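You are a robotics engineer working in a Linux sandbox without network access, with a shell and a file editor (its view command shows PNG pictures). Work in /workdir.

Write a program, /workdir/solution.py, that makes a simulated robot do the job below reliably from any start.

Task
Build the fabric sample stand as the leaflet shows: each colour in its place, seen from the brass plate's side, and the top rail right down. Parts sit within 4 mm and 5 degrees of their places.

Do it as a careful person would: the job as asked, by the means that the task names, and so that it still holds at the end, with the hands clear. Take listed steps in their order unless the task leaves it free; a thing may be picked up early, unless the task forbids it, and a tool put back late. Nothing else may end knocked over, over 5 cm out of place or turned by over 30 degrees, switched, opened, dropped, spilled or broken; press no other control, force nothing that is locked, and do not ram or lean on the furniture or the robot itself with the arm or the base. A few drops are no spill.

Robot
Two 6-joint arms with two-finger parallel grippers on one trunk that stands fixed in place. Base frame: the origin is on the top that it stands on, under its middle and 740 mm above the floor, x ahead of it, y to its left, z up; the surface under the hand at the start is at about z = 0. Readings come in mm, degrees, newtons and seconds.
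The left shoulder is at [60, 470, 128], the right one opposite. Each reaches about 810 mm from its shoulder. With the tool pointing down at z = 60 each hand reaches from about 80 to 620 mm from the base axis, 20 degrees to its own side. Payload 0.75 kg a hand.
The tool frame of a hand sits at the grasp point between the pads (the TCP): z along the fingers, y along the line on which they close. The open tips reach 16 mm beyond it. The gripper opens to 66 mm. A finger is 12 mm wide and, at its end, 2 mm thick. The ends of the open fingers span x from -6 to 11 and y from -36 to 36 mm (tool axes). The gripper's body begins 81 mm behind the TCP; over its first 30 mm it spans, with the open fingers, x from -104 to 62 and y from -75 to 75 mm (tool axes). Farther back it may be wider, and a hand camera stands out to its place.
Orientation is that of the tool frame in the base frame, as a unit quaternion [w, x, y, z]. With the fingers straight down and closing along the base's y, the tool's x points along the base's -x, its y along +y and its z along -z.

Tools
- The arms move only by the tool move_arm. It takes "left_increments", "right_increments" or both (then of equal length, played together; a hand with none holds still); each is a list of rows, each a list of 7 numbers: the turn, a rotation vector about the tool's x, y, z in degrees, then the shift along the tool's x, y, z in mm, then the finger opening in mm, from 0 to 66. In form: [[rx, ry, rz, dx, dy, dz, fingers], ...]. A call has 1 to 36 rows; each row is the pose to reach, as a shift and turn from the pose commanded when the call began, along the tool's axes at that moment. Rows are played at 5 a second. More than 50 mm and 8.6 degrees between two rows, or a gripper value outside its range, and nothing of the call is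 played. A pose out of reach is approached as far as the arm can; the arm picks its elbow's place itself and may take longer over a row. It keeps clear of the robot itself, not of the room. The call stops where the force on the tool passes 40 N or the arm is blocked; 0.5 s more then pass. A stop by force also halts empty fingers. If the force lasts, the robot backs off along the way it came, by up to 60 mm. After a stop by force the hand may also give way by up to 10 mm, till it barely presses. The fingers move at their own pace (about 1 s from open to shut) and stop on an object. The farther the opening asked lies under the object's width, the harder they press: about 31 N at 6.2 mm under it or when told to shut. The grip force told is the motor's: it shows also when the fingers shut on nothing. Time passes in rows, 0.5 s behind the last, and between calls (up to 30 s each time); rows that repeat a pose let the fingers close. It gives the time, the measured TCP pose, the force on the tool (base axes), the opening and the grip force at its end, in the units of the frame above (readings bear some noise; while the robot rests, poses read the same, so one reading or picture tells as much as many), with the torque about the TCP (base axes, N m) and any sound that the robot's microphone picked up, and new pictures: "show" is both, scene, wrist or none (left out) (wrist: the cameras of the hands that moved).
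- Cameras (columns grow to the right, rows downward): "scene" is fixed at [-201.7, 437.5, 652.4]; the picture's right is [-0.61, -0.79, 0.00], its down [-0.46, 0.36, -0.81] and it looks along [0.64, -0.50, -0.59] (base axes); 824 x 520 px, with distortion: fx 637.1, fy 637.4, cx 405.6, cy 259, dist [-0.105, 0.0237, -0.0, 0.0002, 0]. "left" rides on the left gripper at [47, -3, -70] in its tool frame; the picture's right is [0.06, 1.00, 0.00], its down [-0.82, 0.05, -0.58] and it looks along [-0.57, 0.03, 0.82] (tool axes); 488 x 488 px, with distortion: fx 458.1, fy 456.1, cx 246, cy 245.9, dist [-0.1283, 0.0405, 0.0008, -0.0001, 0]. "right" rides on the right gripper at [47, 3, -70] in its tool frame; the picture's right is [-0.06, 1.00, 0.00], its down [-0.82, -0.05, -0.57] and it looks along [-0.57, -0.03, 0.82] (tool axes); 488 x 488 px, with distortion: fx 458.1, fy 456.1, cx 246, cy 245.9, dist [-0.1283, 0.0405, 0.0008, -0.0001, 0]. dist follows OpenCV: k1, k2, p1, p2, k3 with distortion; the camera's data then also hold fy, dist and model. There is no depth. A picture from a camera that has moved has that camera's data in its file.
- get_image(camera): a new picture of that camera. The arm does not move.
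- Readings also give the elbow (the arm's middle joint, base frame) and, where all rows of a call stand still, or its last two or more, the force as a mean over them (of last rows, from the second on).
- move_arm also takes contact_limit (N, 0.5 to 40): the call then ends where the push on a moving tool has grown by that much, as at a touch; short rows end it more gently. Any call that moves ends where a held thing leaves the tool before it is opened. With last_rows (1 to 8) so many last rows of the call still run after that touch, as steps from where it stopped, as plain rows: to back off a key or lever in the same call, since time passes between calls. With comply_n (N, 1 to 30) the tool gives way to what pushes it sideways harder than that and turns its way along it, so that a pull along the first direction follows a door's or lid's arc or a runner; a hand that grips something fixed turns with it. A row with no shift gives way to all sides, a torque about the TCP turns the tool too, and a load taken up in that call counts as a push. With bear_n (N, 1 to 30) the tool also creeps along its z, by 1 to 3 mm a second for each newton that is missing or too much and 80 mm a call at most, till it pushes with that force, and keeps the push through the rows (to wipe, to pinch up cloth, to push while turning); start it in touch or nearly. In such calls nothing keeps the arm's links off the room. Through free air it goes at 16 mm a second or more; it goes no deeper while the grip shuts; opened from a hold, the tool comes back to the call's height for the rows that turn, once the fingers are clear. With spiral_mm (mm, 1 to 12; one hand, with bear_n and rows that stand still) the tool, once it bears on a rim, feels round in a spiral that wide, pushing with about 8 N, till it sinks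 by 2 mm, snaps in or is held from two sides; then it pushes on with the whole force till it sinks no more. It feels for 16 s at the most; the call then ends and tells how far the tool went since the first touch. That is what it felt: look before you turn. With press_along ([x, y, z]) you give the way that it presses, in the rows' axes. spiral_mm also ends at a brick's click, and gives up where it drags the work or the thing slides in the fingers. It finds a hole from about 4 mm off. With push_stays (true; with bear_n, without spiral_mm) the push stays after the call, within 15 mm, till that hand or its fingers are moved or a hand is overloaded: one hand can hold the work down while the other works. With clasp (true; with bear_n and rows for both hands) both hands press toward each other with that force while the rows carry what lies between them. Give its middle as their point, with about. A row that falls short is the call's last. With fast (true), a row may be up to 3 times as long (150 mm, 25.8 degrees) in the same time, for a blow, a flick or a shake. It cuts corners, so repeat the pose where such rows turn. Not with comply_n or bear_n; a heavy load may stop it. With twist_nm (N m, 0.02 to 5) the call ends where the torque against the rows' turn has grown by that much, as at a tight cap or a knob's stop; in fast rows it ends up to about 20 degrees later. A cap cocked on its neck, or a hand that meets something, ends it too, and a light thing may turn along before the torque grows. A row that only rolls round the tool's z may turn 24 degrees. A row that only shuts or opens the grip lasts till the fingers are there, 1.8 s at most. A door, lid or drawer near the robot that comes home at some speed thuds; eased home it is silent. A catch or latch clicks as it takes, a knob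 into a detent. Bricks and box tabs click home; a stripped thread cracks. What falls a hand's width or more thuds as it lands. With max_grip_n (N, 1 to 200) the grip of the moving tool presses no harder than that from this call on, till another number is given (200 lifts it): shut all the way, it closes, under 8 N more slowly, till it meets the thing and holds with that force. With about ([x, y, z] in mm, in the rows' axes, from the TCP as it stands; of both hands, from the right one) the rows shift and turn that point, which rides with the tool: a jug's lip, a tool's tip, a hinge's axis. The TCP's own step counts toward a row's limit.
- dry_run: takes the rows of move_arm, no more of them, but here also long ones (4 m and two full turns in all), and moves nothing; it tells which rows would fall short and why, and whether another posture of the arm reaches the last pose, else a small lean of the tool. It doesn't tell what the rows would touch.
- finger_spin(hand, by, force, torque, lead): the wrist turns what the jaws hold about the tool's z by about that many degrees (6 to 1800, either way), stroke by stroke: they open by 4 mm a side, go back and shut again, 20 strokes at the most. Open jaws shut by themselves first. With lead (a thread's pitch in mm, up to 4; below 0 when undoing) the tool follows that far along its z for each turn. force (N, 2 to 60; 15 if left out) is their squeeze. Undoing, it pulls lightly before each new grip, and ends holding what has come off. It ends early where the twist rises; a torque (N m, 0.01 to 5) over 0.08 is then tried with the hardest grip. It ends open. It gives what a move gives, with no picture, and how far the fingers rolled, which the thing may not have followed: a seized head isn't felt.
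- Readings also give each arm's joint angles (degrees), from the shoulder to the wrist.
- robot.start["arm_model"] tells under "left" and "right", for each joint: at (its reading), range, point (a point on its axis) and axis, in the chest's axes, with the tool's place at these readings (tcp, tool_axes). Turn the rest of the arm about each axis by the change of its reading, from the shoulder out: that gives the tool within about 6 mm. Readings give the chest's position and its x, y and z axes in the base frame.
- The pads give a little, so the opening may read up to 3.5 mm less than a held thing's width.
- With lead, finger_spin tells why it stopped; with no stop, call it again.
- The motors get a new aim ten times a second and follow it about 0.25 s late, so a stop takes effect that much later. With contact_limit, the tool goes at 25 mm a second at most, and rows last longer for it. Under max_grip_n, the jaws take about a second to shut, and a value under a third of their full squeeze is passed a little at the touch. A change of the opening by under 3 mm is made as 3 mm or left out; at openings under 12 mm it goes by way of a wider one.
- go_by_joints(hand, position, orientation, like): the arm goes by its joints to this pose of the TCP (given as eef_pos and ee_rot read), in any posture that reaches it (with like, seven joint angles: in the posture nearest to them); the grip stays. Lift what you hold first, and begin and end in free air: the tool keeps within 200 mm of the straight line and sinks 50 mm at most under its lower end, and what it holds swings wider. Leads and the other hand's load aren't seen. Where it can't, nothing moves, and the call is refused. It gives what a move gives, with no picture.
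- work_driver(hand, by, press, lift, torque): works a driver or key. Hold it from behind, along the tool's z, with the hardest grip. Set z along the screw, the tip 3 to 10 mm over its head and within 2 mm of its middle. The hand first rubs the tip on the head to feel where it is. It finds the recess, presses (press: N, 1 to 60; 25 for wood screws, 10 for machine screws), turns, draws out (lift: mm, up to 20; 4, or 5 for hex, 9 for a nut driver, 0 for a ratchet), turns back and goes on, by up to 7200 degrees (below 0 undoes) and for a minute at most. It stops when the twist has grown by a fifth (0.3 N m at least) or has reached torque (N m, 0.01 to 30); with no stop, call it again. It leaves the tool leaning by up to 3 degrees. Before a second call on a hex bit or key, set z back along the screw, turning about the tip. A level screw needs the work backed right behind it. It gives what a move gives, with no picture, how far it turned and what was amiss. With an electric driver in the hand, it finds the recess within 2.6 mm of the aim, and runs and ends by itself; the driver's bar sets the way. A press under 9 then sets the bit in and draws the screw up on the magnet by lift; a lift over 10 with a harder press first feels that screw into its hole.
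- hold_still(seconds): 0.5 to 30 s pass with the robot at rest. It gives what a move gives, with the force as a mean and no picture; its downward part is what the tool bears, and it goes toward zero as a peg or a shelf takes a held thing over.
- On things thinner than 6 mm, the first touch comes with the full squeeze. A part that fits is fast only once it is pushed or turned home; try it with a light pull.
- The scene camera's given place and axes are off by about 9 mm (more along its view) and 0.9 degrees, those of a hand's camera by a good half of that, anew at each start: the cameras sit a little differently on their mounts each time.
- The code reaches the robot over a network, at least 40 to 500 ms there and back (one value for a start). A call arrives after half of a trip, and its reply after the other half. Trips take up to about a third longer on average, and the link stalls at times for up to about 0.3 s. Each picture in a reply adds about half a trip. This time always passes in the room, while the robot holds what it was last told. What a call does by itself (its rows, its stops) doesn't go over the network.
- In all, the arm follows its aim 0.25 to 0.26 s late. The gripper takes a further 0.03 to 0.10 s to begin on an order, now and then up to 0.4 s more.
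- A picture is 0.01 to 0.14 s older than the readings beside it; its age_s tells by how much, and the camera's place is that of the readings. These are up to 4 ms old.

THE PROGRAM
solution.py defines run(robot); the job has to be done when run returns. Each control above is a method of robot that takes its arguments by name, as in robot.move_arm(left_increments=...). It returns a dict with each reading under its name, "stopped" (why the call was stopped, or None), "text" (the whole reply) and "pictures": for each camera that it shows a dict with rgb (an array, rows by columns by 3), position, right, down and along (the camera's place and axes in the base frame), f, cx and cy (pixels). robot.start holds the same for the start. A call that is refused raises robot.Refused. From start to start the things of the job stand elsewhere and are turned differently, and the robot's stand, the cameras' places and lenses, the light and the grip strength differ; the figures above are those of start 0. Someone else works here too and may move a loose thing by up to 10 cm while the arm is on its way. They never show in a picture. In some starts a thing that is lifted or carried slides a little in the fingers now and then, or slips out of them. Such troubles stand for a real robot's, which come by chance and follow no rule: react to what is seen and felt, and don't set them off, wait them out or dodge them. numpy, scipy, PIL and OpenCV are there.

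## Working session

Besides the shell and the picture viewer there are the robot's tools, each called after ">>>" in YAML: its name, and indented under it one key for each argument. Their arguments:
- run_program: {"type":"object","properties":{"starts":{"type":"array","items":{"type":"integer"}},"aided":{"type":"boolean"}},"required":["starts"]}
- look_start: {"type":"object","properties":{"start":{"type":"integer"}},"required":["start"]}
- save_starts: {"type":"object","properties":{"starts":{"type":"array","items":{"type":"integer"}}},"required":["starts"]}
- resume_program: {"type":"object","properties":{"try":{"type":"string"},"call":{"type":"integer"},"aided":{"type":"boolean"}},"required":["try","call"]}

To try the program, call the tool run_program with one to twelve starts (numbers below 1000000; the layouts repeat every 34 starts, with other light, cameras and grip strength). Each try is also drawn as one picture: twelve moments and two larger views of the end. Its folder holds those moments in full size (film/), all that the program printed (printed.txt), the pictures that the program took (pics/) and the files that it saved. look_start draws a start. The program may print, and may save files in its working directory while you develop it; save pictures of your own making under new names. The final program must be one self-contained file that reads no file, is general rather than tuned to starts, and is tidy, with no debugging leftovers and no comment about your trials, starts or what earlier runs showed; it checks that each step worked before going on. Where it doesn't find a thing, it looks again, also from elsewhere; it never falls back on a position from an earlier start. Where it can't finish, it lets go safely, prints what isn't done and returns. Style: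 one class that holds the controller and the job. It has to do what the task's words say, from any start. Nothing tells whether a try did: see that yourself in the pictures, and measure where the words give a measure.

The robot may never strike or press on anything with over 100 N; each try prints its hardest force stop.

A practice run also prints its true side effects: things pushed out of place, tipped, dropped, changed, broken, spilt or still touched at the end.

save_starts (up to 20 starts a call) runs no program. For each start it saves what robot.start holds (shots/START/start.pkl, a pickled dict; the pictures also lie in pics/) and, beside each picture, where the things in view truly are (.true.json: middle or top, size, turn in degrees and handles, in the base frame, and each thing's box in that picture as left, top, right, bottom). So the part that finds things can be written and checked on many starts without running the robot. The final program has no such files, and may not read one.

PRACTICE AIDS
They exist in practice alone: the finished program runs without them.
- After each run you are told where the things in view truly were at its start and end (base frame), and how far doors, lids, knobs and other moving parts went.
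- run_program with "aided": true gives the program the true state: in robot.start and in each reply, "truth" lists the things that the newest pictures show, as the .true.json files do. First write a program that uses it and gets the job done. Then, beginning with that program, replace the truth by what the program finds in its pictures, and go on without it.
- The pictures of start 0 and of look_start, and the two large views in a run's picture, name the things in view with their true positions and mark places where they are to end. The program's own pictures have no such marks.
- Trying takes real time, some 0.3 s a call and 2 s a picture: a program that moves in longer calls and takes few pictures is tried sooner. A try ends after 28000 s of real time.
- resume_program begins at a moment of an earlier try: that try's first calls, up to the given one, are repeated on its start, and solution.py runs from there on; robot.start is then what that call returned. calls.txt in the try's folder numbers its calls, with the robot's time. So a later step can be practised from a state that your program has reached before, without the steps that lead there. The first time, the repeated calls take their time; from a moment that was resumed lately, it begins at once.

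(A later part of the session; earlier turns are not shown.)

```bash
cd /workdir && cat src/c_vision.py
```

```text
    # ------------------------------------------------------------------ seeing

    def view(self, hand):
        """A new picture of a hand's camera, with its edges sorted by direction."""
        still = {hand + "_increments": [[0, 0, 0, 0, 0, 0, self.arms[hand].gap]]}
        picture = self.read(self.robot.move_arm(**still, show="wrist"))["pictures"][hand]
        light = cv2.GaussianBlur(picture["rgb"].astype(np.float32), (0, 0), 0.6) + 25
        image = shades(np.log(light))
        soft = cv2.GaussianBlur(image, (0, 0), 1.0)
        dx, dy = cv2.Sobel(soft, -1, 1, 0) / 8, cv2.Sobel(soft, -1, 0, 1) / 8
        tensor = (dx * dx - dy * dy).sum(-1) + 2j * (dx * dy).sum(-1)
        gradient = np.sqrt(tensor) * 4000
        edges = cv2.Canny(np.int16(gradient.real), np.int16(gradient.imag), 45, 90, L2gradient=True) > 0
        gaps = [cv2.distanceTransform(np.uint8(~edges | (np.cos(np.angle(tensor) - k * np.pi / 4) < 0.75)),
                                      cv2.DIST_L2, 3) for k in range(8)]
        return SimpleNamespace(**vars(self.arms[hand].lens), light=light, gaps=np.array(gaps),
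                               colours=cv2.GaussianBlur(image, (0, 0), 1.5))

    def visible(self, view, points, margin=4):
        """Which points lie in the picture with nothing of the model in front of them."""
        eye = self.pose(view.eye)
        inside = put(inv(eye), points)
        pixels = project(view, inside)
        clear = (inside[:, 2] > 30) & (pixels > margin).all(1) & (pixels < view.size - 1 - margin).all(1)
        bodies = [(self.shape(name), self.pose(name), -0.4) for name in self.parts()]
        for hand, arm in self.arms.items():
            palm, *fingers = self.hand_bodies(self.pose(hand), arm.opening)
            bodies += [(*body, 1.5) for body in fingers + [palm] * (view.eye != hand + " eye")]
        for shape, pose, slack in bodies:
            back = inv(pose)
            clear[clear] = ~shadowed(shape.planes, put(back, points[clear]), put(back, eye[:3, 3]),
                                     slack - shape.rounding / 2)
        return clear

    def outline(self, view, names):
        """Samples on the visible edges of these things, some pixels apart."""
        eye, rows = self.pose(view.eye), []
        for owner, name in enumerate(names):
            shape, pose = self.shape(name), self.pose(name)
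            sight = put(inv(pose), eye[:3, 3]) - shape.points
            facing = np.einsum("nfk,nk->nf", shape.faces, unit(sight))
            rim = (facing.max(1) > 0) & (facing.min(1) <= 0)
            crease = (facing.min(1) > 0.25) & shape.sharp & (shape.rounding == 0)
            across = np.cross(shape.along, unit(sight))
            spacing = shape.step * norm(across, axis=1) * view.focus[0] / norm(sight, axis=1)
            across = unit(across) * np.sign((across * shape.faces.sum(1)).sum(1, keepdims=True))
            keep = (rim | crease) & (np.diff(np.floor(np.cumsum(spacing) / 7), prepend=0) > 0)
            points = shape.points + shape.rounding * across
            rows.append(np.c_[points, shape.along, put(pose, points), rim, np.full(len(rim), owner)][keep])
        rows = np.vstack(rows)
        rows = rows[self.visible(view, rows[:, 6:9])]
        return SimpleNamespace(names=names, local=rows[:, :3], along=rows[:, 3:6], rim=rows[:, 9] > 0,
                               owner=rows[:, 10].astype(int))

    def linearise(self, view, samples):
        """The samples' pixels and normals, and how the state moves them along those normals."""
        back = inv(self.pose(view.eye))
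        poses = np.array([self.pose(name) for name in samples.names])[samples.owner]
        points = np.einsum("nij,nj->ni", poses[:, :3, :3], samples.local) + poses[:, :3, 3]
        pixels = project(view, put(back, points))
        flow = np.stack([project(view, put(back, points + d)) - pixels for d in np.eye(3) * 0.01], -1) / 0.01
        normals = unit(np.einsum("nij,njk,nk->ni", flow, poses[:, :3, :3], samples.along))[:, ::-1] * (1, -1)
        push = np.einsum("ni,nij->nj", normals, flow)
        wrench = np.c_[push, np.cross(points, push)]
        rates, own = np.zeros((len(points), len(self.state))), self.twists(view.eye)
        for owner, name in enumerate(samples.names):
            rates[samples.owner == owner] = wrench[samples.owner == owner] @ (self.twists(name) - own)
        return points, pixels, normals, rates

    def snap(self, view, samples):
        """Brings the model near to the picture's edges by a random search within its uncertainty."""
        points, _, normals, rates = self.linearise(view, samples)
        doubt = math.sqrt(np.percentile(((rates @ self.spread) * rates).sum(1), 80))
        if doubt < 2.5:
            return
        moves = self.twists(samples.names[0]) - self.twists(view.eye)
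        values, vectors = np.linalg.eigh(moves @ self.spread @ moves.T)
        values = np.maximum(values, 1e-12)
        modes = (vectors * np.sqrt(values)).T
        some = slice(None, None, len(points) // 150 + 1)
        back = inv(self.pose(view.eye))
        flows = (modes[:, None, :3] + np.cross(modes[:, None, 3:], points[some])) @ back[:3, :3].T
        points = put(back, points[some])
        layers = np.round(np.arctan2(normals[some, 1], normals[some, 0]) * 8 / np.pi).astype(int) % 8
        tries = self.random.normal(0, 1.2, (4000, 6))
        for cap in np.geomspace(np.clip(doubt / 2, 4, 12), 2.5, 6):
            gaps = pick(view.gaps, project(view, points + np.tensordot(tries, flows, 1)), layers)
            cost = np.minimum(gaps / cap, 1).mean(1) + 0.004 * (tries ** 2).sum(1)
            best = tries[np.argsort(cost)[:40]]
            a, b, c = best[self.random.integers(40, size=(3, 800))]
            tries = np.vstack([best, a + (b - c) * self.random.uniform(0.1, 0.6, (800, 1))])
        self.state = self.state + self.spread @ moves.T @ (vectors / np.sqrt(values)) @ best[0]

    def edges_near(self, view, pixels, normals, reach):
        """The sharp edge nearest to each sample along its normal: its pixel, and whether there is one."""
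        steps = np.arange(-reach - 4, reach + 4.1, 0.5)
        lines = pixels[:, None] + steps[:, None] * normals[:, None]
        sideways = normals[:, None, ::-1] * (1, -1)
        profile = np.mean([cv2.remap(view.light, np.float32(lines + k * sideways), None, cv2.INTER_LINEAR,
                                     borderMode=cv2.BORDER_REPLICATE) for k in (-3, -1.5, 0, 1.5, 3)], 0)
        profile = shades(profile / profile.mean(1, keepdims=True))
        narrow, wide = profile[:, 8:-4] - profile[:, 4:-8], profile[:, 12:] - profile[:, :-12]
        strength = ((narrow - wide / 3) * unit(narrow)).sum(-1)
        before, here, after = strength[:, :-2], strength[:, 1:-1], strength[:, 2:]
        offsets = steps[7:-7] + 0.25 * (before - after) / np.minimum(before - 2 * here + after, -1e-6)
        merit = np.where((here > before) & (here >= after) & (here > 0.018),
                         np.sqrt(here.clip(0)) * np.exp(-(steps[7:-7] / reach) ** 2), 0)
        choice = np.arange(len(pixels)), merit.argmax(1)
        found = merit[choice] > 0
        return pixels + (offsets[choice] * found)[:, None] * normals, found

    def fit(self, view, names, least=0.5):
        """Updates the model from a picture of these things; tells for each the share of its outline found.

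        The update is dropped if less than the least share of all their outlines is found.
        """
        prior, shares = self.state.copy(), dict.fromkeys(names, 0.0)
        samples = self.outline(view, names)
        if len(samples.owner) < 12:
            return shares
        self.snap(view, samples)
        samples = self.outline(view, names)
        if len(samples.owner) < 12:
            self.state = prior
            return shares
        for reach in (6, 4, 3, 2):
            points, pixels, normals, rates = self.linearise(view, samples)
            targets, found = self.edges_near(view, pixels, normals, reach)
            noise = np.hypot(1, 0.25 * view.focus[0] / norm(points - self.pose(view.eye)[:3, 3], axis=1))
            noise[points[:, 2] < 1.5] *= 4
            start, gaps, rates = self.state, ((targets - pixels) * normals).sum(1) / noise, rates / noise[:, None]
            for _ in range(3):
                misses = gaps - rates @ (self.state - start)
                weighted = rates.T * (found / (1 + (2.5 * misses / reach) ** 2) ** 2)
                gain = np.linalg.solve(np.eye(len(prior)) + self.spread @ weighted @ rates, self.spread)
                self.state = prior + gain @ (weighted @ (gaps + rates @ (start - prior)))
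        good = found & (np.abs(gaps - rates @ (self.state - start)) < 0.9)
        if good[samples.rim].sum() < least * samples.rim.sum():
            self.state = prior
            return shares
        self.spread = (gain + gain.T) / 2
        for owner, name in enumerate(names):
            mine = samples.rim & (samples.owner == owner)
            shares[name] = good[mine].sum() / max(mine.sum(), 8)
        return shares

    def agreement(self, view, name, turned):
        """How well the picture shows a thing's edges, if it were turned in this way."""
        node = self.nodes[name]
        kept = node.local
        node.local = kept @ frame(self.state[node.slot]) @ turned @ inv(frame(self.state[node.slot]))
        _, pixels, normals, _ = self.linearise(view, self.outline(view, [name]))
        node.local = kept
        targets, found = self.edges_near(view, pixels, normals, 2)
        return np.where(found & (norm(targets - pixels, axis=1) < 1.2), 1, -1).sum()

    def tint(self, view, name):
        """The colour of a thing's top, relative to the table around it."""
        shape, pose = self.shape(name), self.pose(name)
        top = put(pose, self.random.uniform(np.r_[shape.low[:2] + 3, shape.high[2]], shape.high - (3, 3, 0), (200, 3)))
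        table = (pose[:3, 3] + self.random.uniform(-150, 150, (400, 3))) * (1, 1, 0)
        medians = []
        for points in (top, table):
            seen = self.visible(view, points)
            points = put(inv(self.pose(view.eye)), points[seen] if seen.any() else points)
            medians.append(np.median(pick(view.colours, project(view, points)), 0))
        return medians[0] - medians[1]

    def relief(self, points):
        """The heights of the base and the racks at these points of the table."""
        heights = np.zeros(len(points))
        for name in self.parts():
            if self.nodes[name].parent is None and self.pose(name)[2, 3] > -9:
                high = self.shape(name).high
                heights[(np.abs(put(inv(self.pose(name)), points)[:, :2]) < high[:2]).all(1)] = high[2]
        return heights

    def likeness(self, view, name, table):
        """How well each pixel has a thing's colour, leaving out known things of that colour."""
        back, tint = inv(self.pose(view.eye)), self.nodes[name].tint
        wood = np.median(pick(view.colours, project(view, put(back, table))), 0)
        likeness = np.exp(-(((view.colours - wood - tint) / (0.25 + 0.4 * norm(tint)) * (0.6, 1, 1)) ** 2).sum(-1))
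        for other in self.parts():
            corners = put(back @ self.pose(other), self.shape(other).box)
            if norm(self.nodes[other].tint - tint) < 0.1 and self.pose(other)[2, 3] > -9 and corners[:, 2].min() > 30:
                cv2.fillConvexPoly(likeness, cv2.convexHull(np.int32(project(view, corners))), 0)
        return likeness

    def sweep(self, view, name, rest, around, yaws):
        """The likeliest poses of a thing that rests in this way, by the edges and the colour along its top's rim."""
        back, corners = np.float32(inv(self.pose(view.eye))), put(rest, self.shape(name).box)
        low, high = corners.min(0), corners.max(0)
        counts = np.clip((high - low)[1::-1] / 18, 4, 9).astype(int)
        rim, out = [], []
        for axis, side in itertools.product((0, 1), (0, 1)):
            for share in (np.arange(counts[axis]) + 0.5) / counts[axis]:
                rim.append(np.r_[low[:2] + (high - low)[:2] * np.roll((side, share), axis), high[2]])
                out.append(np.eye(3)[axis] * (2 * side - 1))
        grid = np.mgrid[-200:201:4, -200:201:4, 0:1].reshape(3, -1).T + np.r_[around[:2], 0.0]
        table = grid[self.visible(view, grid)]
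        likeness = self.likeness(view, name, table if len(table) else grid)
        grid[:, 2] = self.relief(grid) * (rest[2, 2] < 0.5)
        grid = grid[self.visible(view, grid, -60)]
        found = []
        for yaw in yaws:
            spin = np.float32(turn(2, yaw))
            points, normals = np.float32(grid[:, None] + put(spin, np.array(rim))), put(spin, np.float32(out))
            pixels, inner, ahead = (project(view, put(back, points + step))
                                    for step in (0, -4.5 * normals, np.cross(normals, np.float32([0, 0, 1]))))
            layers = np.round(np.arctan2(*(pixels - ahead).T * [[[1]], [[-1]]]).T * 8 / np.pi).astype(int) % 8
            near = (1 - pick(view.gaps, pixels, layers) / 7).clip(0.25) * pick(likeness, inner)
            score = (near * ((pixels > 0) & (pixels < view.size)).all(-1)).mean(1)
            found += [(score[i], shift(*grid[i]) @ turn(2, yaw) @ rest) for i in np.argsort(-score)[:3]]
        best = []
        for score, pose in sorted(found, key=lambda entry: -entry[0]):
            if all(np.abs(coords(inv(pose) @ other)).max() > 14 for _, other in best):
                best.append((score, pose))
        return best[:3]
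```

```bash
cd /workdir && cat src/d_motion.py
```

```text
    # ------------------------------------------------------------------ moving

    def load(self, hand):
        """The name of the part in this hand, or None."""
        return next((name for name in self.parts() if self.nodes[name].parent == hand), None)

    def things(self, skip):
        """The shapes of all that stands on the table, but for one part."""
        fixed = [(self.shape(name), self.pose(name)) for name in self.parts() if name != skip]
        return fixed + [(self.shapes["robot"], np.eye(4)), (self.shapes["backdrop"], self.pose("base"))]

    def scenery(self, skip):
        return self.things(skip) + [(self.shapes["table"], np.eye(4))]

    def arm_bodies(self, hand):
        forearm = self.shapes["link"], links(hand, self.joints(hand))[2]
        return [forearm, *self.hand_bodies(self.pose(hand), self.arms[hand].opening)]

    def obstacles(self, hand):
        return self.scenery(self.load(hand)) + self.arm_bodies(OTHER[hand])

    def room(self, hand, path, fixed):
        """The free space around the hand, its load and its forearm along a path of joint angles."""
        movers = self.hand_bodies(np.eye(4), max(self.arms[hand].gap, self.arms[hand].opening))
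        load = self.load(hand)
        if load:
            movers.append((self.shape(load), inv(self.pose(hand)) @ self.pose(load)))
        frames = np.array([links(hand, q) for q in path])
        return np.minimum(separation(movers, frames[:, 5], fixed),
                          separation([(self.shapes["link"], np.eye(4))], frames[:, 2], fixed))

    def leads(self, hand, q, resting=False):
        """How far the command must lie from these joint angles, for the ways that the joints now turn."""
        arm = self.arms[hand]
        lever = math.sin(math.radians(q[1] + 11)) + 0.6 * math.sin(math.radians(q[1] + q[2]))
        leads = arm.leads + lever * LEVER_LEADS
        return np.where(resting, leads.mean(0), leads[arm.way, np.arange(6)])

    def sync(self, hand):
        """Ties the command to a known pose; rows are only ever relative to the last command."""
        arm = self.arms[hand]
        aim = forward(hand, arm.q + self.leads(hand, arm.q))
        arm.aim = aim
        with contextlib.suppress(self.robot.Refused):
            self.read(self.robot.go_by_joints(
                hand=hand, position=aim[:3, 3].tolist(), like=np.insert(arm.q, 2, 0).tolist(),
                orientation=np.roll(Rotation.from_matrix(aim[:3, :3]).as_quat(), 1).tolist()))
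            arm.synced = True

    def follow(self, hand, path, learn=True, **options):
        """Runs through these true joint angles, leading each joint by its friction. False if stopped."""
        arm, each = self.arms[hand], np.arange(6)
        if not arm.synced:
            self.sync(hand)
        before = arm.q
        path = np.array([*path, path[-1]]) - (self.joints(hand) - before)
        moved = np.abs(path - before) > 0.04
        resting = ~moved.any(0)
        arm.way = np.where(resting, arm.way, path[moved.argmax(0), each] > before)
        turned, aims, longest = before.copy(), [arm.aim], 8
        for q in [before, *path]:
            moved = np.abs(q - turned) > 0.04
            arm.way[moved], turned[moved] = (q > turned)[moved], q[moved]
            start, step = aims[-1], coords(inv(aims[-1]) @ forward(hand, q + self.leads(hand, q, resting)))
            count, longest = int(max(norm(step[:3]) / longest, norm(step[3:]) / 8.3)) + 1, 48
            aims += [start @ frame(step * (k + 1) / count) for k in range(count)]
        for first in range(1, len(aims), 36):
            batch = aims[first:first + 36]
            rows = [[*np.roll(coords(inv(arm.aim) @ aim), 3).tolist(), arm.gap] for aim in batch]
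            reply = self.read(self.robot.move_arm(**{hand + "_increments": rows}, **options))
            arm.aim = batch[-1]
            if reply["stopped"] or "reach" in reply["text"]:
                arm.synced = False
                return False
        if learn and arm.synced:
            miss = (q - arm.q).clip(-0.8, 0.8) * ~resting
            miss *= (np.abs(arm.q - before) > 0.1) | (miss * (2 * arm.way - 1) > 0)
            arm.leads[arm.way, each] += miss * (0.4, 0.5, 0.4, 0.4, 0.4, 0.4)
            arm.leads[1 - arm.way, each] += miss * (0.3, 0.0, 0.1, 0.35, 0.3, 0.3)
            arm.leads = LEADS + (arm.leads - LEADS).clip(-1, 1)
        return True

    def straight(self, hand, start, goal, step=8.0):
        """The joint angles along a straight line that slows toward its end, or None if out of range."""
        move = coords(inv(start) @ goal)
        count = int(max(norm(move[:3]) / step, norm(move[3:]) / 4)) + 1
        shares = 1 - np.linspace(1, 0, count + 1)[1:] ** 1.4
        path = [inverse(hand, start @ frame(move * share), REACH + 8) for share in shares]
        return None if any(q is None for q in path) else path

    def slide(self, hand, goal, step=8.0, **options):
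        start = self.pose(hand + " arm")
        path = self.straight(hand, start, goal @ inv(self.pose(hand)) @ start, step)
        return path is not None and self.follow(hand, path, **options)

    def arc(self, hand, points):
        """How far these points move for each degree by which the shoulder alone lowers the arm."""
        shoulder = links(hand, self.joints(hand))[1]
        return np.cross(np.radians(shoulder[:3, 1]), points - shoulder[:3, 3])

    def dip(self, hand, point, drop):
        """Lowers a point that the hand carries by the shoulder alone, so that no lag can lead it astray."""
        change = np.eye(6)[1] * drop / -self.arc(hand, point)[2]
        shares = np.linspace(0, 1, int(abs(drop) / 2) + 2)[1:]
        return self.follow(hand, self.joints(hand) + np.outer(shares, change), learn=False)

    def trim(self, hand, goal, tips, within, above=0.0, tries=6):
        """Corrects the pose till a dip from this far above would bring these points of the tool to their goals.

        Tells whether it was right already.
        """
        def misfit(q):
            pose = forward(hand, q + np.eye(6)[1] * above / -arcs[:, 2].mean()) @ settled
            misses = put(pose, tips) - put(goal, tips)
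            misses[:, :2] -= misses[:, 2:] * arcs[:, :2] / arcs[:, 2:]
            return np.r_[(misses / (within, within, 2.5)).ravel(), coords(pose @ inv(goal))[3:]]

        settled, arcs = inv(self.pose(hand + " arm")) @ self.pose(hand), self.arc(hand, put(goal, tips))
        for attempt in range(tries):
            q = self.joints(hand)
            if np.abs(misfit(q)).max() < 1:
                return attempt == 0
            rates = slope(misfit, q)
            costs = np.diag(1 / np.square([1, 0.4, 0.3, 1, 1, 1]))
            if not self.follow(hand, [q - np.linalg.solve(rates.T @ rates + costs, rates.T @ misfit(q))]):
                break
        return False

    def route(self, hand, goal):
        """A free path of joint angles to the goal, if need be by way of raised postures, or None."""
        start, fixed = self.joints(hand), self.obstacles(hand)
        ends = self.room(hand, [start, goal], fixed)
        for attempt in range(120):
            vias = []
            if attempt:
                lift = np.array([0, -1, -0.3, 0, 0.6, 0]) * self.random.uniform(4, 12 + attempt / 2, (2, 1))
                shares = np.sort(self.random.uniform(-0.3, 1.3, (2, 1)).clip(0, 1), 0)
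                vias = start + (goal - start) * shares + lift + self.random.normal(0, attempt / 8, (2, 6))
                vias = vias.clip(LOWEST + 2, HIGHEST - 2)
            path = [start]
            for a, b in itertools.pairwise([start, *vias, goal]):
                count = int(norm((b - a) * (2, 2, 1.5, 1, 1, 1)) / 6) + 1
                path += list(np.linspace(a, b, count + 1)[1:])
            path = np.array(path)
            run = np.r_[0, np.cumsum(norm(np.diff(path, axis=0) * (2, 2, 1.5, 1, 1, 1), axis=1))]
            needed = np.minimum(ends[0] - 2 + 0.5 * run, ends[1] - 2 + 0.5 * (run[-1] - run)).clip(None, 25)
            if (self.room(hand, path, fixed) >= needed).all():
                shares = np.linspace(0, 1, int(run[-1] / 6) + 3)[1:]
                eased = run[-1] * (0.3 * shares + 0.7 * shares ** 2 * (3 - 2 * shares))
                return np.stack([np.interp(eased, run, column) for column in path.T], 1)
        return None

    def travel(self, hand, goal):
        """Goes to these joint angles through free air."""
        path = self.route(hand, goal)
        self.attach(hand + " posture", hand + " arm", np.eye(4), (0.4, 0.4, 0.4, 0.1, 0.1, 0.1))
        return path is not None and self.follow(hand, path)

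    def fingers(self, hand, gap):
        self.arms[hand].gap = float(min(gap, OPEN))
        self.read(self.robot.move_arm(**{hand + "_increments": [[0, 0, 0, 0, 0, 0, self.arms[hand].gap]] * 2}))

    def vantage(self, hand, points, distance, heading, dip, roll=0.0, floor=0.0):
        """Joint angles from which the hand's camera sees these points, about this far and this way."""
        arm, fixed = self.arms[hand], self.obstacles(hand)
        mount = inv(self.pose(hand)) @ self.pose(hand + " eye")
        now, offsets = arm.q, self.joints(hand) - arm.q
        changes = self.random.normal(0, 1, (400, 6)) * np.linspace(0, 2.5, 400)[:, None]
        best, least, judged = None, np.inf, 0
        for change in changes[np.argsort(norm(changes, axis=1))]:
            far, yaw, pitch, spin, *aside = (distance, heading, dip, roll, 0, 8) + change * (30, 15, 7, 25, 4, 4)
            eye = (shift(*np.mean(points, 0)) @ turn(2, yaw) @ turn(1, 90 + pitch) @ shift(z=-far)
                   @ turn(2, 90 + spin) @ turn(1, aside[0]) @ turn(0, -aside[1]))
            tool = eye @ inv(mount)
            q = inverse(hand, tool, REACH - 10)
            if q is None or tool[2, 3] < floor or self.room(hand, [q], fixed)[0] < 30:
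                continue
            arm.q = q - offsets
            cost = 1 - self.visible(arm.lens, points, 15).mean() + 0.03 * norm(change)
            arm.q, judged = now, judged + 1
            if cost < least:
                best, least = q, cost
            if least <= 0.03 * norm(change) + 1e-6 or judged > 40:
                break
        return best

    def look(self, hand, points, distance, heading, dip, roll=0.0, floor=0.0):
        """Takes the hand to a vantage on these points and returns its view, or None."""
        q = self.vantage(hand, points, distance, heading, dip, roll, floor)
        return self.view(hand) if q is not None and self.travel(hand, q) else None
```

```bash
cd /workdir && cat src/e_survey.py src/f_handling.py
```

```text
    # ------------------------------------------------------------------ finding things

    def heading(self, hand, point):
        """The direction from the hand's shoulder to a point."""
        return math.degrees(math.atan2(point[1] - SIDE[hand] * SHOULDER[1], point[0] - SHOULDER[0]))

    def hands_near(self, point):
        return sorted(SIDE, key=lambda hand: -SIDE[hand] * point[1])

    def family(self, name):
        """A thing and the parts that stand in it."""
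        return [name] + [part for part in self.parts() if self.nodes[part].parent == name]

    def park(self, hand):
        return self.travel(hand, inverse(hand, shift(250, 380 * SIDE[hand], 290) @ down(-20 * SIDE[hand], 10)))

    def lay(self, name, pose, doubt):
        """Puts a thing on the model's table, this uncertain along it."""
        upright = np.abs(pose[2, :3]) > 0.7
        self.attach(name, None, pose, np.r_[np.where(upright, 0.4, doubt), np.where(upright, min(doubt, 4), 0.08)])

    def spot(self, view, name, around, yaws, doubt):
        """Seeks a thing on the table in one picture and moves it to its best match; tells how good that is."""
        node = self.nodes[name]
        best, outcome = 0.0, (node.parent, node.local, self.state.copy(), self.spread.copy())
        prior = outcome[2:]
        self.forget(name)
        found = [entry for rest in make_rests(node.kind) for entry in self.sweep(view, name, rest, around, yaws)]
        for score, pose in found:
            self.state, self.spread = map(np.copy, prior)
            self.lay(name, pose, doubt)
            merit = score * self.fit(view, self.family(name))[name] ** 2
            if merit > best:
                best, outcome = merit, (None, pose, self.state, self.spread)
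        node.parent, node.local, self.state, self.spread = outcome
        return best

    def find(self, hand, name, spots, yaws, doubt=5.0):
        """Looks over these spots in turn till the thing is seen well. Returns that view, or None."""
        for place in spots:
            points = np.array([[*place, 0.0]])
            for centred in (False, True, True):
                view = self.look(hand, points, 430, self.heading(hand, points.mean(0)), 62, floor=215)
                merit = self.spot(view, name, points.mean(0), yaws, doubt) if view else 0
                if merit < 0.15:
                    break
                points = put(self.pose(name), self.shape(name).box)
                points = points[points[:, 2] > points[:, 2].mean()] + (0, 0, 1)
                points += 10 * unit(points - points.mean(0))
                if merit > 0.3 and (centred or self.visible(view, points).all()):
                    return view
        return None

    def search(self, name, last):
        """Seeks a thing on the table around the pose where it last was. Returns the hand that saw it, or None."""
        spots = last[:2, 3] + np.array([(0, 0), (0, 150), (0, -150), (-130, 0), (130, 0)])
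        for hand in self.hands_near(last[:3, 3]):
            self.park(OTHER[hand])
            if self.find(hand, name, spots, coords(last)[5] + np.arange(-90, 90, 4)):
                return hand
        return None

    def confirm(self, name, hand, times):
        """Whether a part is seen where the model has it, from so many of three vantages."""
        holder = self.nodes[name].parent
        for left, swing, dip in ((3, 0, 35), (2, 25, 50), (1, -15, 22)):
            if not 0 < times <= left:
                break
            points = put(self.pose(name), self.shape(name).box)
            heading = -20 * SIDE[hand] if holder == "base" else self.heading(hand, points[0])
            view = self.look(hand, points, 260 + np.ptp(points, axis=0).max() / 2, heading - SIDE[hand] * swing, dip)
            self.loosen(hand + " posture", (1, 1, 1, 0.15, 0.15, 0.15))
            if view and self.fit(view, self.family(holder or name))[name] > 0.65:
                times -= 1
        return times == 0

    def calibrate(self, hand):
        """Views the base with the wrist in very different postures, which shows the joints' offsets."""
        side = SIDE[hand]
        for along, distance, swing, dip, roll in ((0, 400, 0, 58, 0), (30, 300, 40, 50, 45), (60, 290, -35, 68, -55),
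                                                  (0, 300, 0, 32, 0), (40, 280, 45, 60, -60), (40, 330, 0, 75, 120)):
            points = put(self.pose("base"), np.array([[0, side * along + y, BASE_TOP + 1] for y in (-60, 0, 60)]))
            view = self.look(hand, points, distance, self.heading(hand, points[1]) + side * swing, dip, side * roll, 190)
            if view:
                self.fit(view, ["base"], 0.6)

    def find_tiles(self, hand):
        """Finds the rack of tiles on this hand's side, and reads their colours."""
        rack = hand + " rack"
        self.forget(rack, "tile rack")
        for k in range(4):
            self.attach(f"{hand} tile {k}", rack, shift(RACK_PITCH * (k - 1.5), 0, 6), (0.7, 1, 0.3, 0.3, 1, 1.5), "tile")
        spots = [(x, y * SIDE[hand]) for x, y in ((270, 270), (160, 270), (360, 320), (270, 150))]
        view = self.find(hand, rack, spots, range(-90, 90, 4))
        for name in self.family(rack)[1:] if view else ():
            self.nodes[name].tint = self.tint(view, name)
        return view

    def find_posts(self):
        self.forget("post rack", "post rack")
        for k in range(5):
            self.attach(f"post {k}", "post rack", shift(0, RACK_PITCH * (k - 2), 8), (0.6, 0.6, 0.3, 0.4, 0.4, 1.5), "post")
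        return self.find("left", "post rack", [(490, 240), (480, 350), (480, 130)], range(-60, 61, 3))

    def find_rail(self):
        self.forget("rail", "rail")
        return self.find("right", "rail", [(440, -200), (440, -350), (420, -50)], range(-45, 46, 3))

    def survey(self):
        """Finds the base, calibrates both arms on it, and finds the racks and the rail."""
        self.forget("base", "base")
        for hand in sorted(SIDE, key=lambda hand: SIDE[hand] * self.pose(hand)[1, 3]):
            self.park(hand)
        if not self.find("right", "base", [(320, -50), (300, -200), (300, 50)], range(-30, 31, 3), 25):
            return False
        for hand, find_rest in (("right", self.find_rail), ("left", self.find_posts)):
            self.calibrate(hand)
            if not (self.find_tiles(hand) and find_rest()):
                return False
            self.park(hand)
        return True

    # ------------------------------------------------------------------ handling parts

    def ways(self, name, seat):
        """For each hand and grip that can serve a seat: the cost, and how low the hand can bring the part."""
        pose, fixed, found = self.pose(seat.parent) @ seat.local, self.scenery(name), {}
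        heights = np.r_[np.arange(seat.rim + 20, 0, -4), 0]
        for index, grip in enumerate(self.grips[self.nodes[name].kind]):
            tools = np.array([shift(z=height) @ pose @ grip.tool for height in heights])
            hands = [hand for hand in SIDE if inverse(hand, tools[0]) is not None]
            if not hands:
                continue
            bodies = self.hand_bodies(np.eye(4), grip.width) + self.hand_bodies(np.eye(4), grip.width + 12)[1:]
            free = np.cumprod(separation(bodies, tools, fixed, 10) > 2.5).sum()
            if not free or heights[free - 1] > seat.fall:
                continue
            for hand in hands:
                postures = [inverse(hand, tool) for tool in (tools[0], tools[free - 1], backed_off(tools[free - 1]))]
                if all(q is not None for q in postures):
                    q = np.array(postures)
                    cost = (max(0, 65 - q[:, 2].min()) / 60 + max(0, 30 - q[:, 4].min()) / 30
                            + np.abs(q[:, (3, 5)]).sum(1).max() / 600 + heights[free - 1] / 150)
                    found[hand, index] = cost + grip.cost / 2, heights[free - 1]
        return found

    def plan(self, name, seat, stops):
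        """The next move of a part toward its seat: hand, grip, seat and the height of letting go, or None.

        Where no hand can do it well in one move, the part goes by way of the stops.
        """
        def cheapest(start):
            moves = [(toll + weight * (start[way][0] + end[way][0] + target.cost), way, target, end[way][1])
                     for target, end, weight, toll in ends for way in start.keys() & end.keys()]
            return min(moves, key=lambda move: move[0], default=(np.inf, None))

        source = self.ways(name, make_seat(None, self.pose(name), rim=16))
        ends = [(turned, self.ways(name, turned), 1, 0) for turned in both_ways(seat)]
        for count, stop in enumerate(stops if source else ()):
            if cheapest(source)[0] < 2.2 + count / 8:
                break
            ways = self.ways(name, stop)
            onward = cheapest(ways)[0]
            if onward < np.inf:
                turned, toll = both_ways(stop)[1], 1 + onward / 2 if onward < 2 else onward
                ends += [(stop, ways, 0.5, toll), (turned, self.ways(name, turned), 0.5, toll)]
        _, way, *place = cheapest(source)
        return way and (way[0], self.grips[self.nodes[name].kind][way[1]], *place)

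    def approach(self, hand, hover, goal):
        """Goes to a pose from which the hand is to work toward the goal; the other arm makes room."""
        path = [inverse(hand, pose, REACH + 8) for pose in (hover, goal)]
        if any(q is None for q in path):
            return False
        bodies = self.arm_bodies(OTHER[hand])
        frames = np.array([links(hand, q) for q in path])
        gaps = separation(self.hand_bodies(np.eye(4), OPEN), frames[:, 5], bodies), self.room(hand, path[:1], bodies)
        if np.concatenate(gaps).min() > 35 and self.travel(hand, path[0]):
            return True
        self.park(OTHER[hand])
        return self.travel(hand, path[0])

    def take(self, hand, name, grip):
        """Picks a part up. False if it is not where it was last seen, or if the fingers miss it."""
        goal = self.pose(name) @ grip.tool
        self.arms[hand].gap = OPEN
        if not self.approach(hand, backed_off(goal), goal):
            return False
        names = self.family(self.nodes[name].parent or name)
        self.loosen(names[0], np.multiply((1, 1, 0, 0, 0, 0.3), 0.1 if names[0] == "base" else 2), shift(*goal[:3, 3]))
        self.loosen(name, (0.7, 0.7, 0.2, 0.5, 0.5, 1))
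        if self.fit(self.view(hand), names)[name] < 0.55:
            return False
        goal = self.pose(name) @ grip.tool
        self.fingers(hand, grip.width + 14)
        self.slide(hand, goal @ shift(z=-34))
        self.trim(hand, goal @ shift(z=-34), np.zeros((1, 3)), 1.5)
        self.slide(hand, goal)
        self.trim(hand, goal, np.zeros((1, 3)), 1.0, tries=3)
        if norm(self.pose(hand)[:3, 3] - goal[:3, 3]) < 5:
            self.fingers(hand, 0)
        if not -5 < self.arms[hand].opening - grip.width < 3:
            self.let_go(hand, grip)
            return False
        lifts = np.array([shift(z=height) for height in range(42, 170, 8)])
        clear = separation([(self.shape(name), self.pose(name))], lifts, self.things(name)) > 6
        self.arms[hand].grip = grip
        slip = coords(inv(self.pose(hand)) @ goal) * (1, 0, 1, 0, 1, 0)
        self.attach(name, hand, frame(slip) @ inv(grip.tool), np.zeros(6))
        self.loosen(name, (1, 0.3, 1, 0.3, 1.5, 0.3), self.pose(hand))
        self.slide(hand, lifts[clear.argmax()] @ self.pose(hand), 4)
        return True

    def let_go(self, hand, grip):
        self.arms[hand].grip = None
        self.fingers(hand, grip.width + 12)
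        self.slide(hand, backed_off(self.pose(hand)))
        self.arms[hand].gap = OPEN

    def watch(self, hand, name, seat, view, slack):
        """Measures where a held part is against its seat, allowing that it has slid by the slack."""
        if view is None:
            return False
        self.loosen(OTHER[hand] + " posture", (1, 1, 1, 0.15, 0.15, 0.15))
        if not any(self.fit(view, self.family("base")).values()) and seat.parent == "base":
            return False
        for give in sorted({slack, 6}):
            self.loosen(name, np.multiply((0.5, 0.05, 0.5, 0.1, 1, 0.1), give), self.pose(hand))
            self.loosen(name, (0, 0, give, 0, 0, 0))
            if self.fit(view, [name], 0.6)[name]:
                return True
        return False

    def carrying(self, hand, name, seat, height):
        """The pose of the tool that holds its part this high over a seat."""
        return shift(z=height) @ self.pose(seat.parent) @ seat.local @ inv(self.pose(name)) @ self.pose(hand)

    def observe(self, hand, name, seat, swing):
        """A view of a held part and the seat's rim by the other hand's camera, from this far aside."""
        shape = self.shape(name)
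        front = slab(0, shape.high[1] + 4, (seat.rim + 3, seat.rim + 30, seat.rim + 20 + shape.high[2] / 2))
        front += (self.pose(seat.parent) @ seat.local)[:3, 3] - (shape.high[0] + 4, 0, 0)
        return self.look(OTHER[hand], front, 250 + 0.8 * shape.high[1], SIDE[hand] * swing, 24)

    def thread(self, hand, name, seat):
        """Brings a held part past the rim of its seat, once the other hand has seen it lined up from two sides."""
        def tool(height):
            return self.carrying(hand, name, seat, height)

        def over_rim():
            return self.pose(hand)[2, 3] - tool(seat.rim)[2, 3]

        def lined_up():
            ends = np.outer((-0.9, 0.9), (0, self.shape(name).high[1], 0))
            tips = put(inv(self.pose(hand)) @ self.pose(name), ends)
            return self.trim(hand, shift(*aside) @ tool(seat.rim - 1), tips, 0.6, above=6)

        def enters(depth, least):
            return self.dip(hand, self.pose(name)[:3, 3], over_rim() + depth) and over_rim() < -least

        for first, second, *aside in ATTEMPTS:
            self.loosen(hand + " posture", (1.5, 1.5, 1.5, 0.3, 0.3, 0.3))
            if not self.watch(hand, name, seat, self.observe(hand, name, seat, first), 6):
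                continue
            self.fit(self.view(hand), [name], 0.6)
            if self.slide(hand, tool(seat.rim + 6), 5) and over_rim() < 14:
                lined_up()
                if self.watch(hand, name, seat, self.view(OTHER[hand]), 0.5) and over_rim() < 12:
                    self.watch(hand, name, seat, self.observe(hand, name, seat, second), 0)
                    if not lined_up() and self.watch(hand, name, seat, self.view(OTHER[hand]), 0.2):
                        lined_up()
                    if (enters(7, 1) or enters(11, 2)) and enters(14, 6):
                        return True
            self.slide(hand, tool(seat.rim + 20), 4, learn=False)
            self.loosen(name, (0, 0.5, 0, 1.5, 0, 1.5), self.pose(hand))
        return False

    def leave(self, hand, name, seat, lowest):
        """Puts a held part into a seat, letting go at the lowest height. False if it is not seen there then."""
        if not self.approach(hand, *(self.carrying(hand, name, seat, height) for height in (seat.rim + 25, lowest))):
            return False
        if not seat.parent:
            self.watch(hand, name, seat, self.observe(hand, name, seat, 35), 6)
            self.slide(hand, self.carrying(hand, name, seat, 6), 5)
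        elif not self.thread(hand, name, seat):
            return False
        self.slide(hand, self.carrying(hand, name, seat, lowest or -3), 3, learn=False)
        self.assume(name, seat)
        self.let_go(hand, self.arms[hand].grip)
        return self.confirm(name, OTHER[hand], 1)

    def assume(self, name, seat):
        """Puts a part into a seat of the model."""
        if seat.parent:
            self.attach(name, seat.parent, seat.local, (0.6, 0.6, 2, 0.7, 0.7, 1))
        else:
            self.lay(name, seat.local, 3)
```

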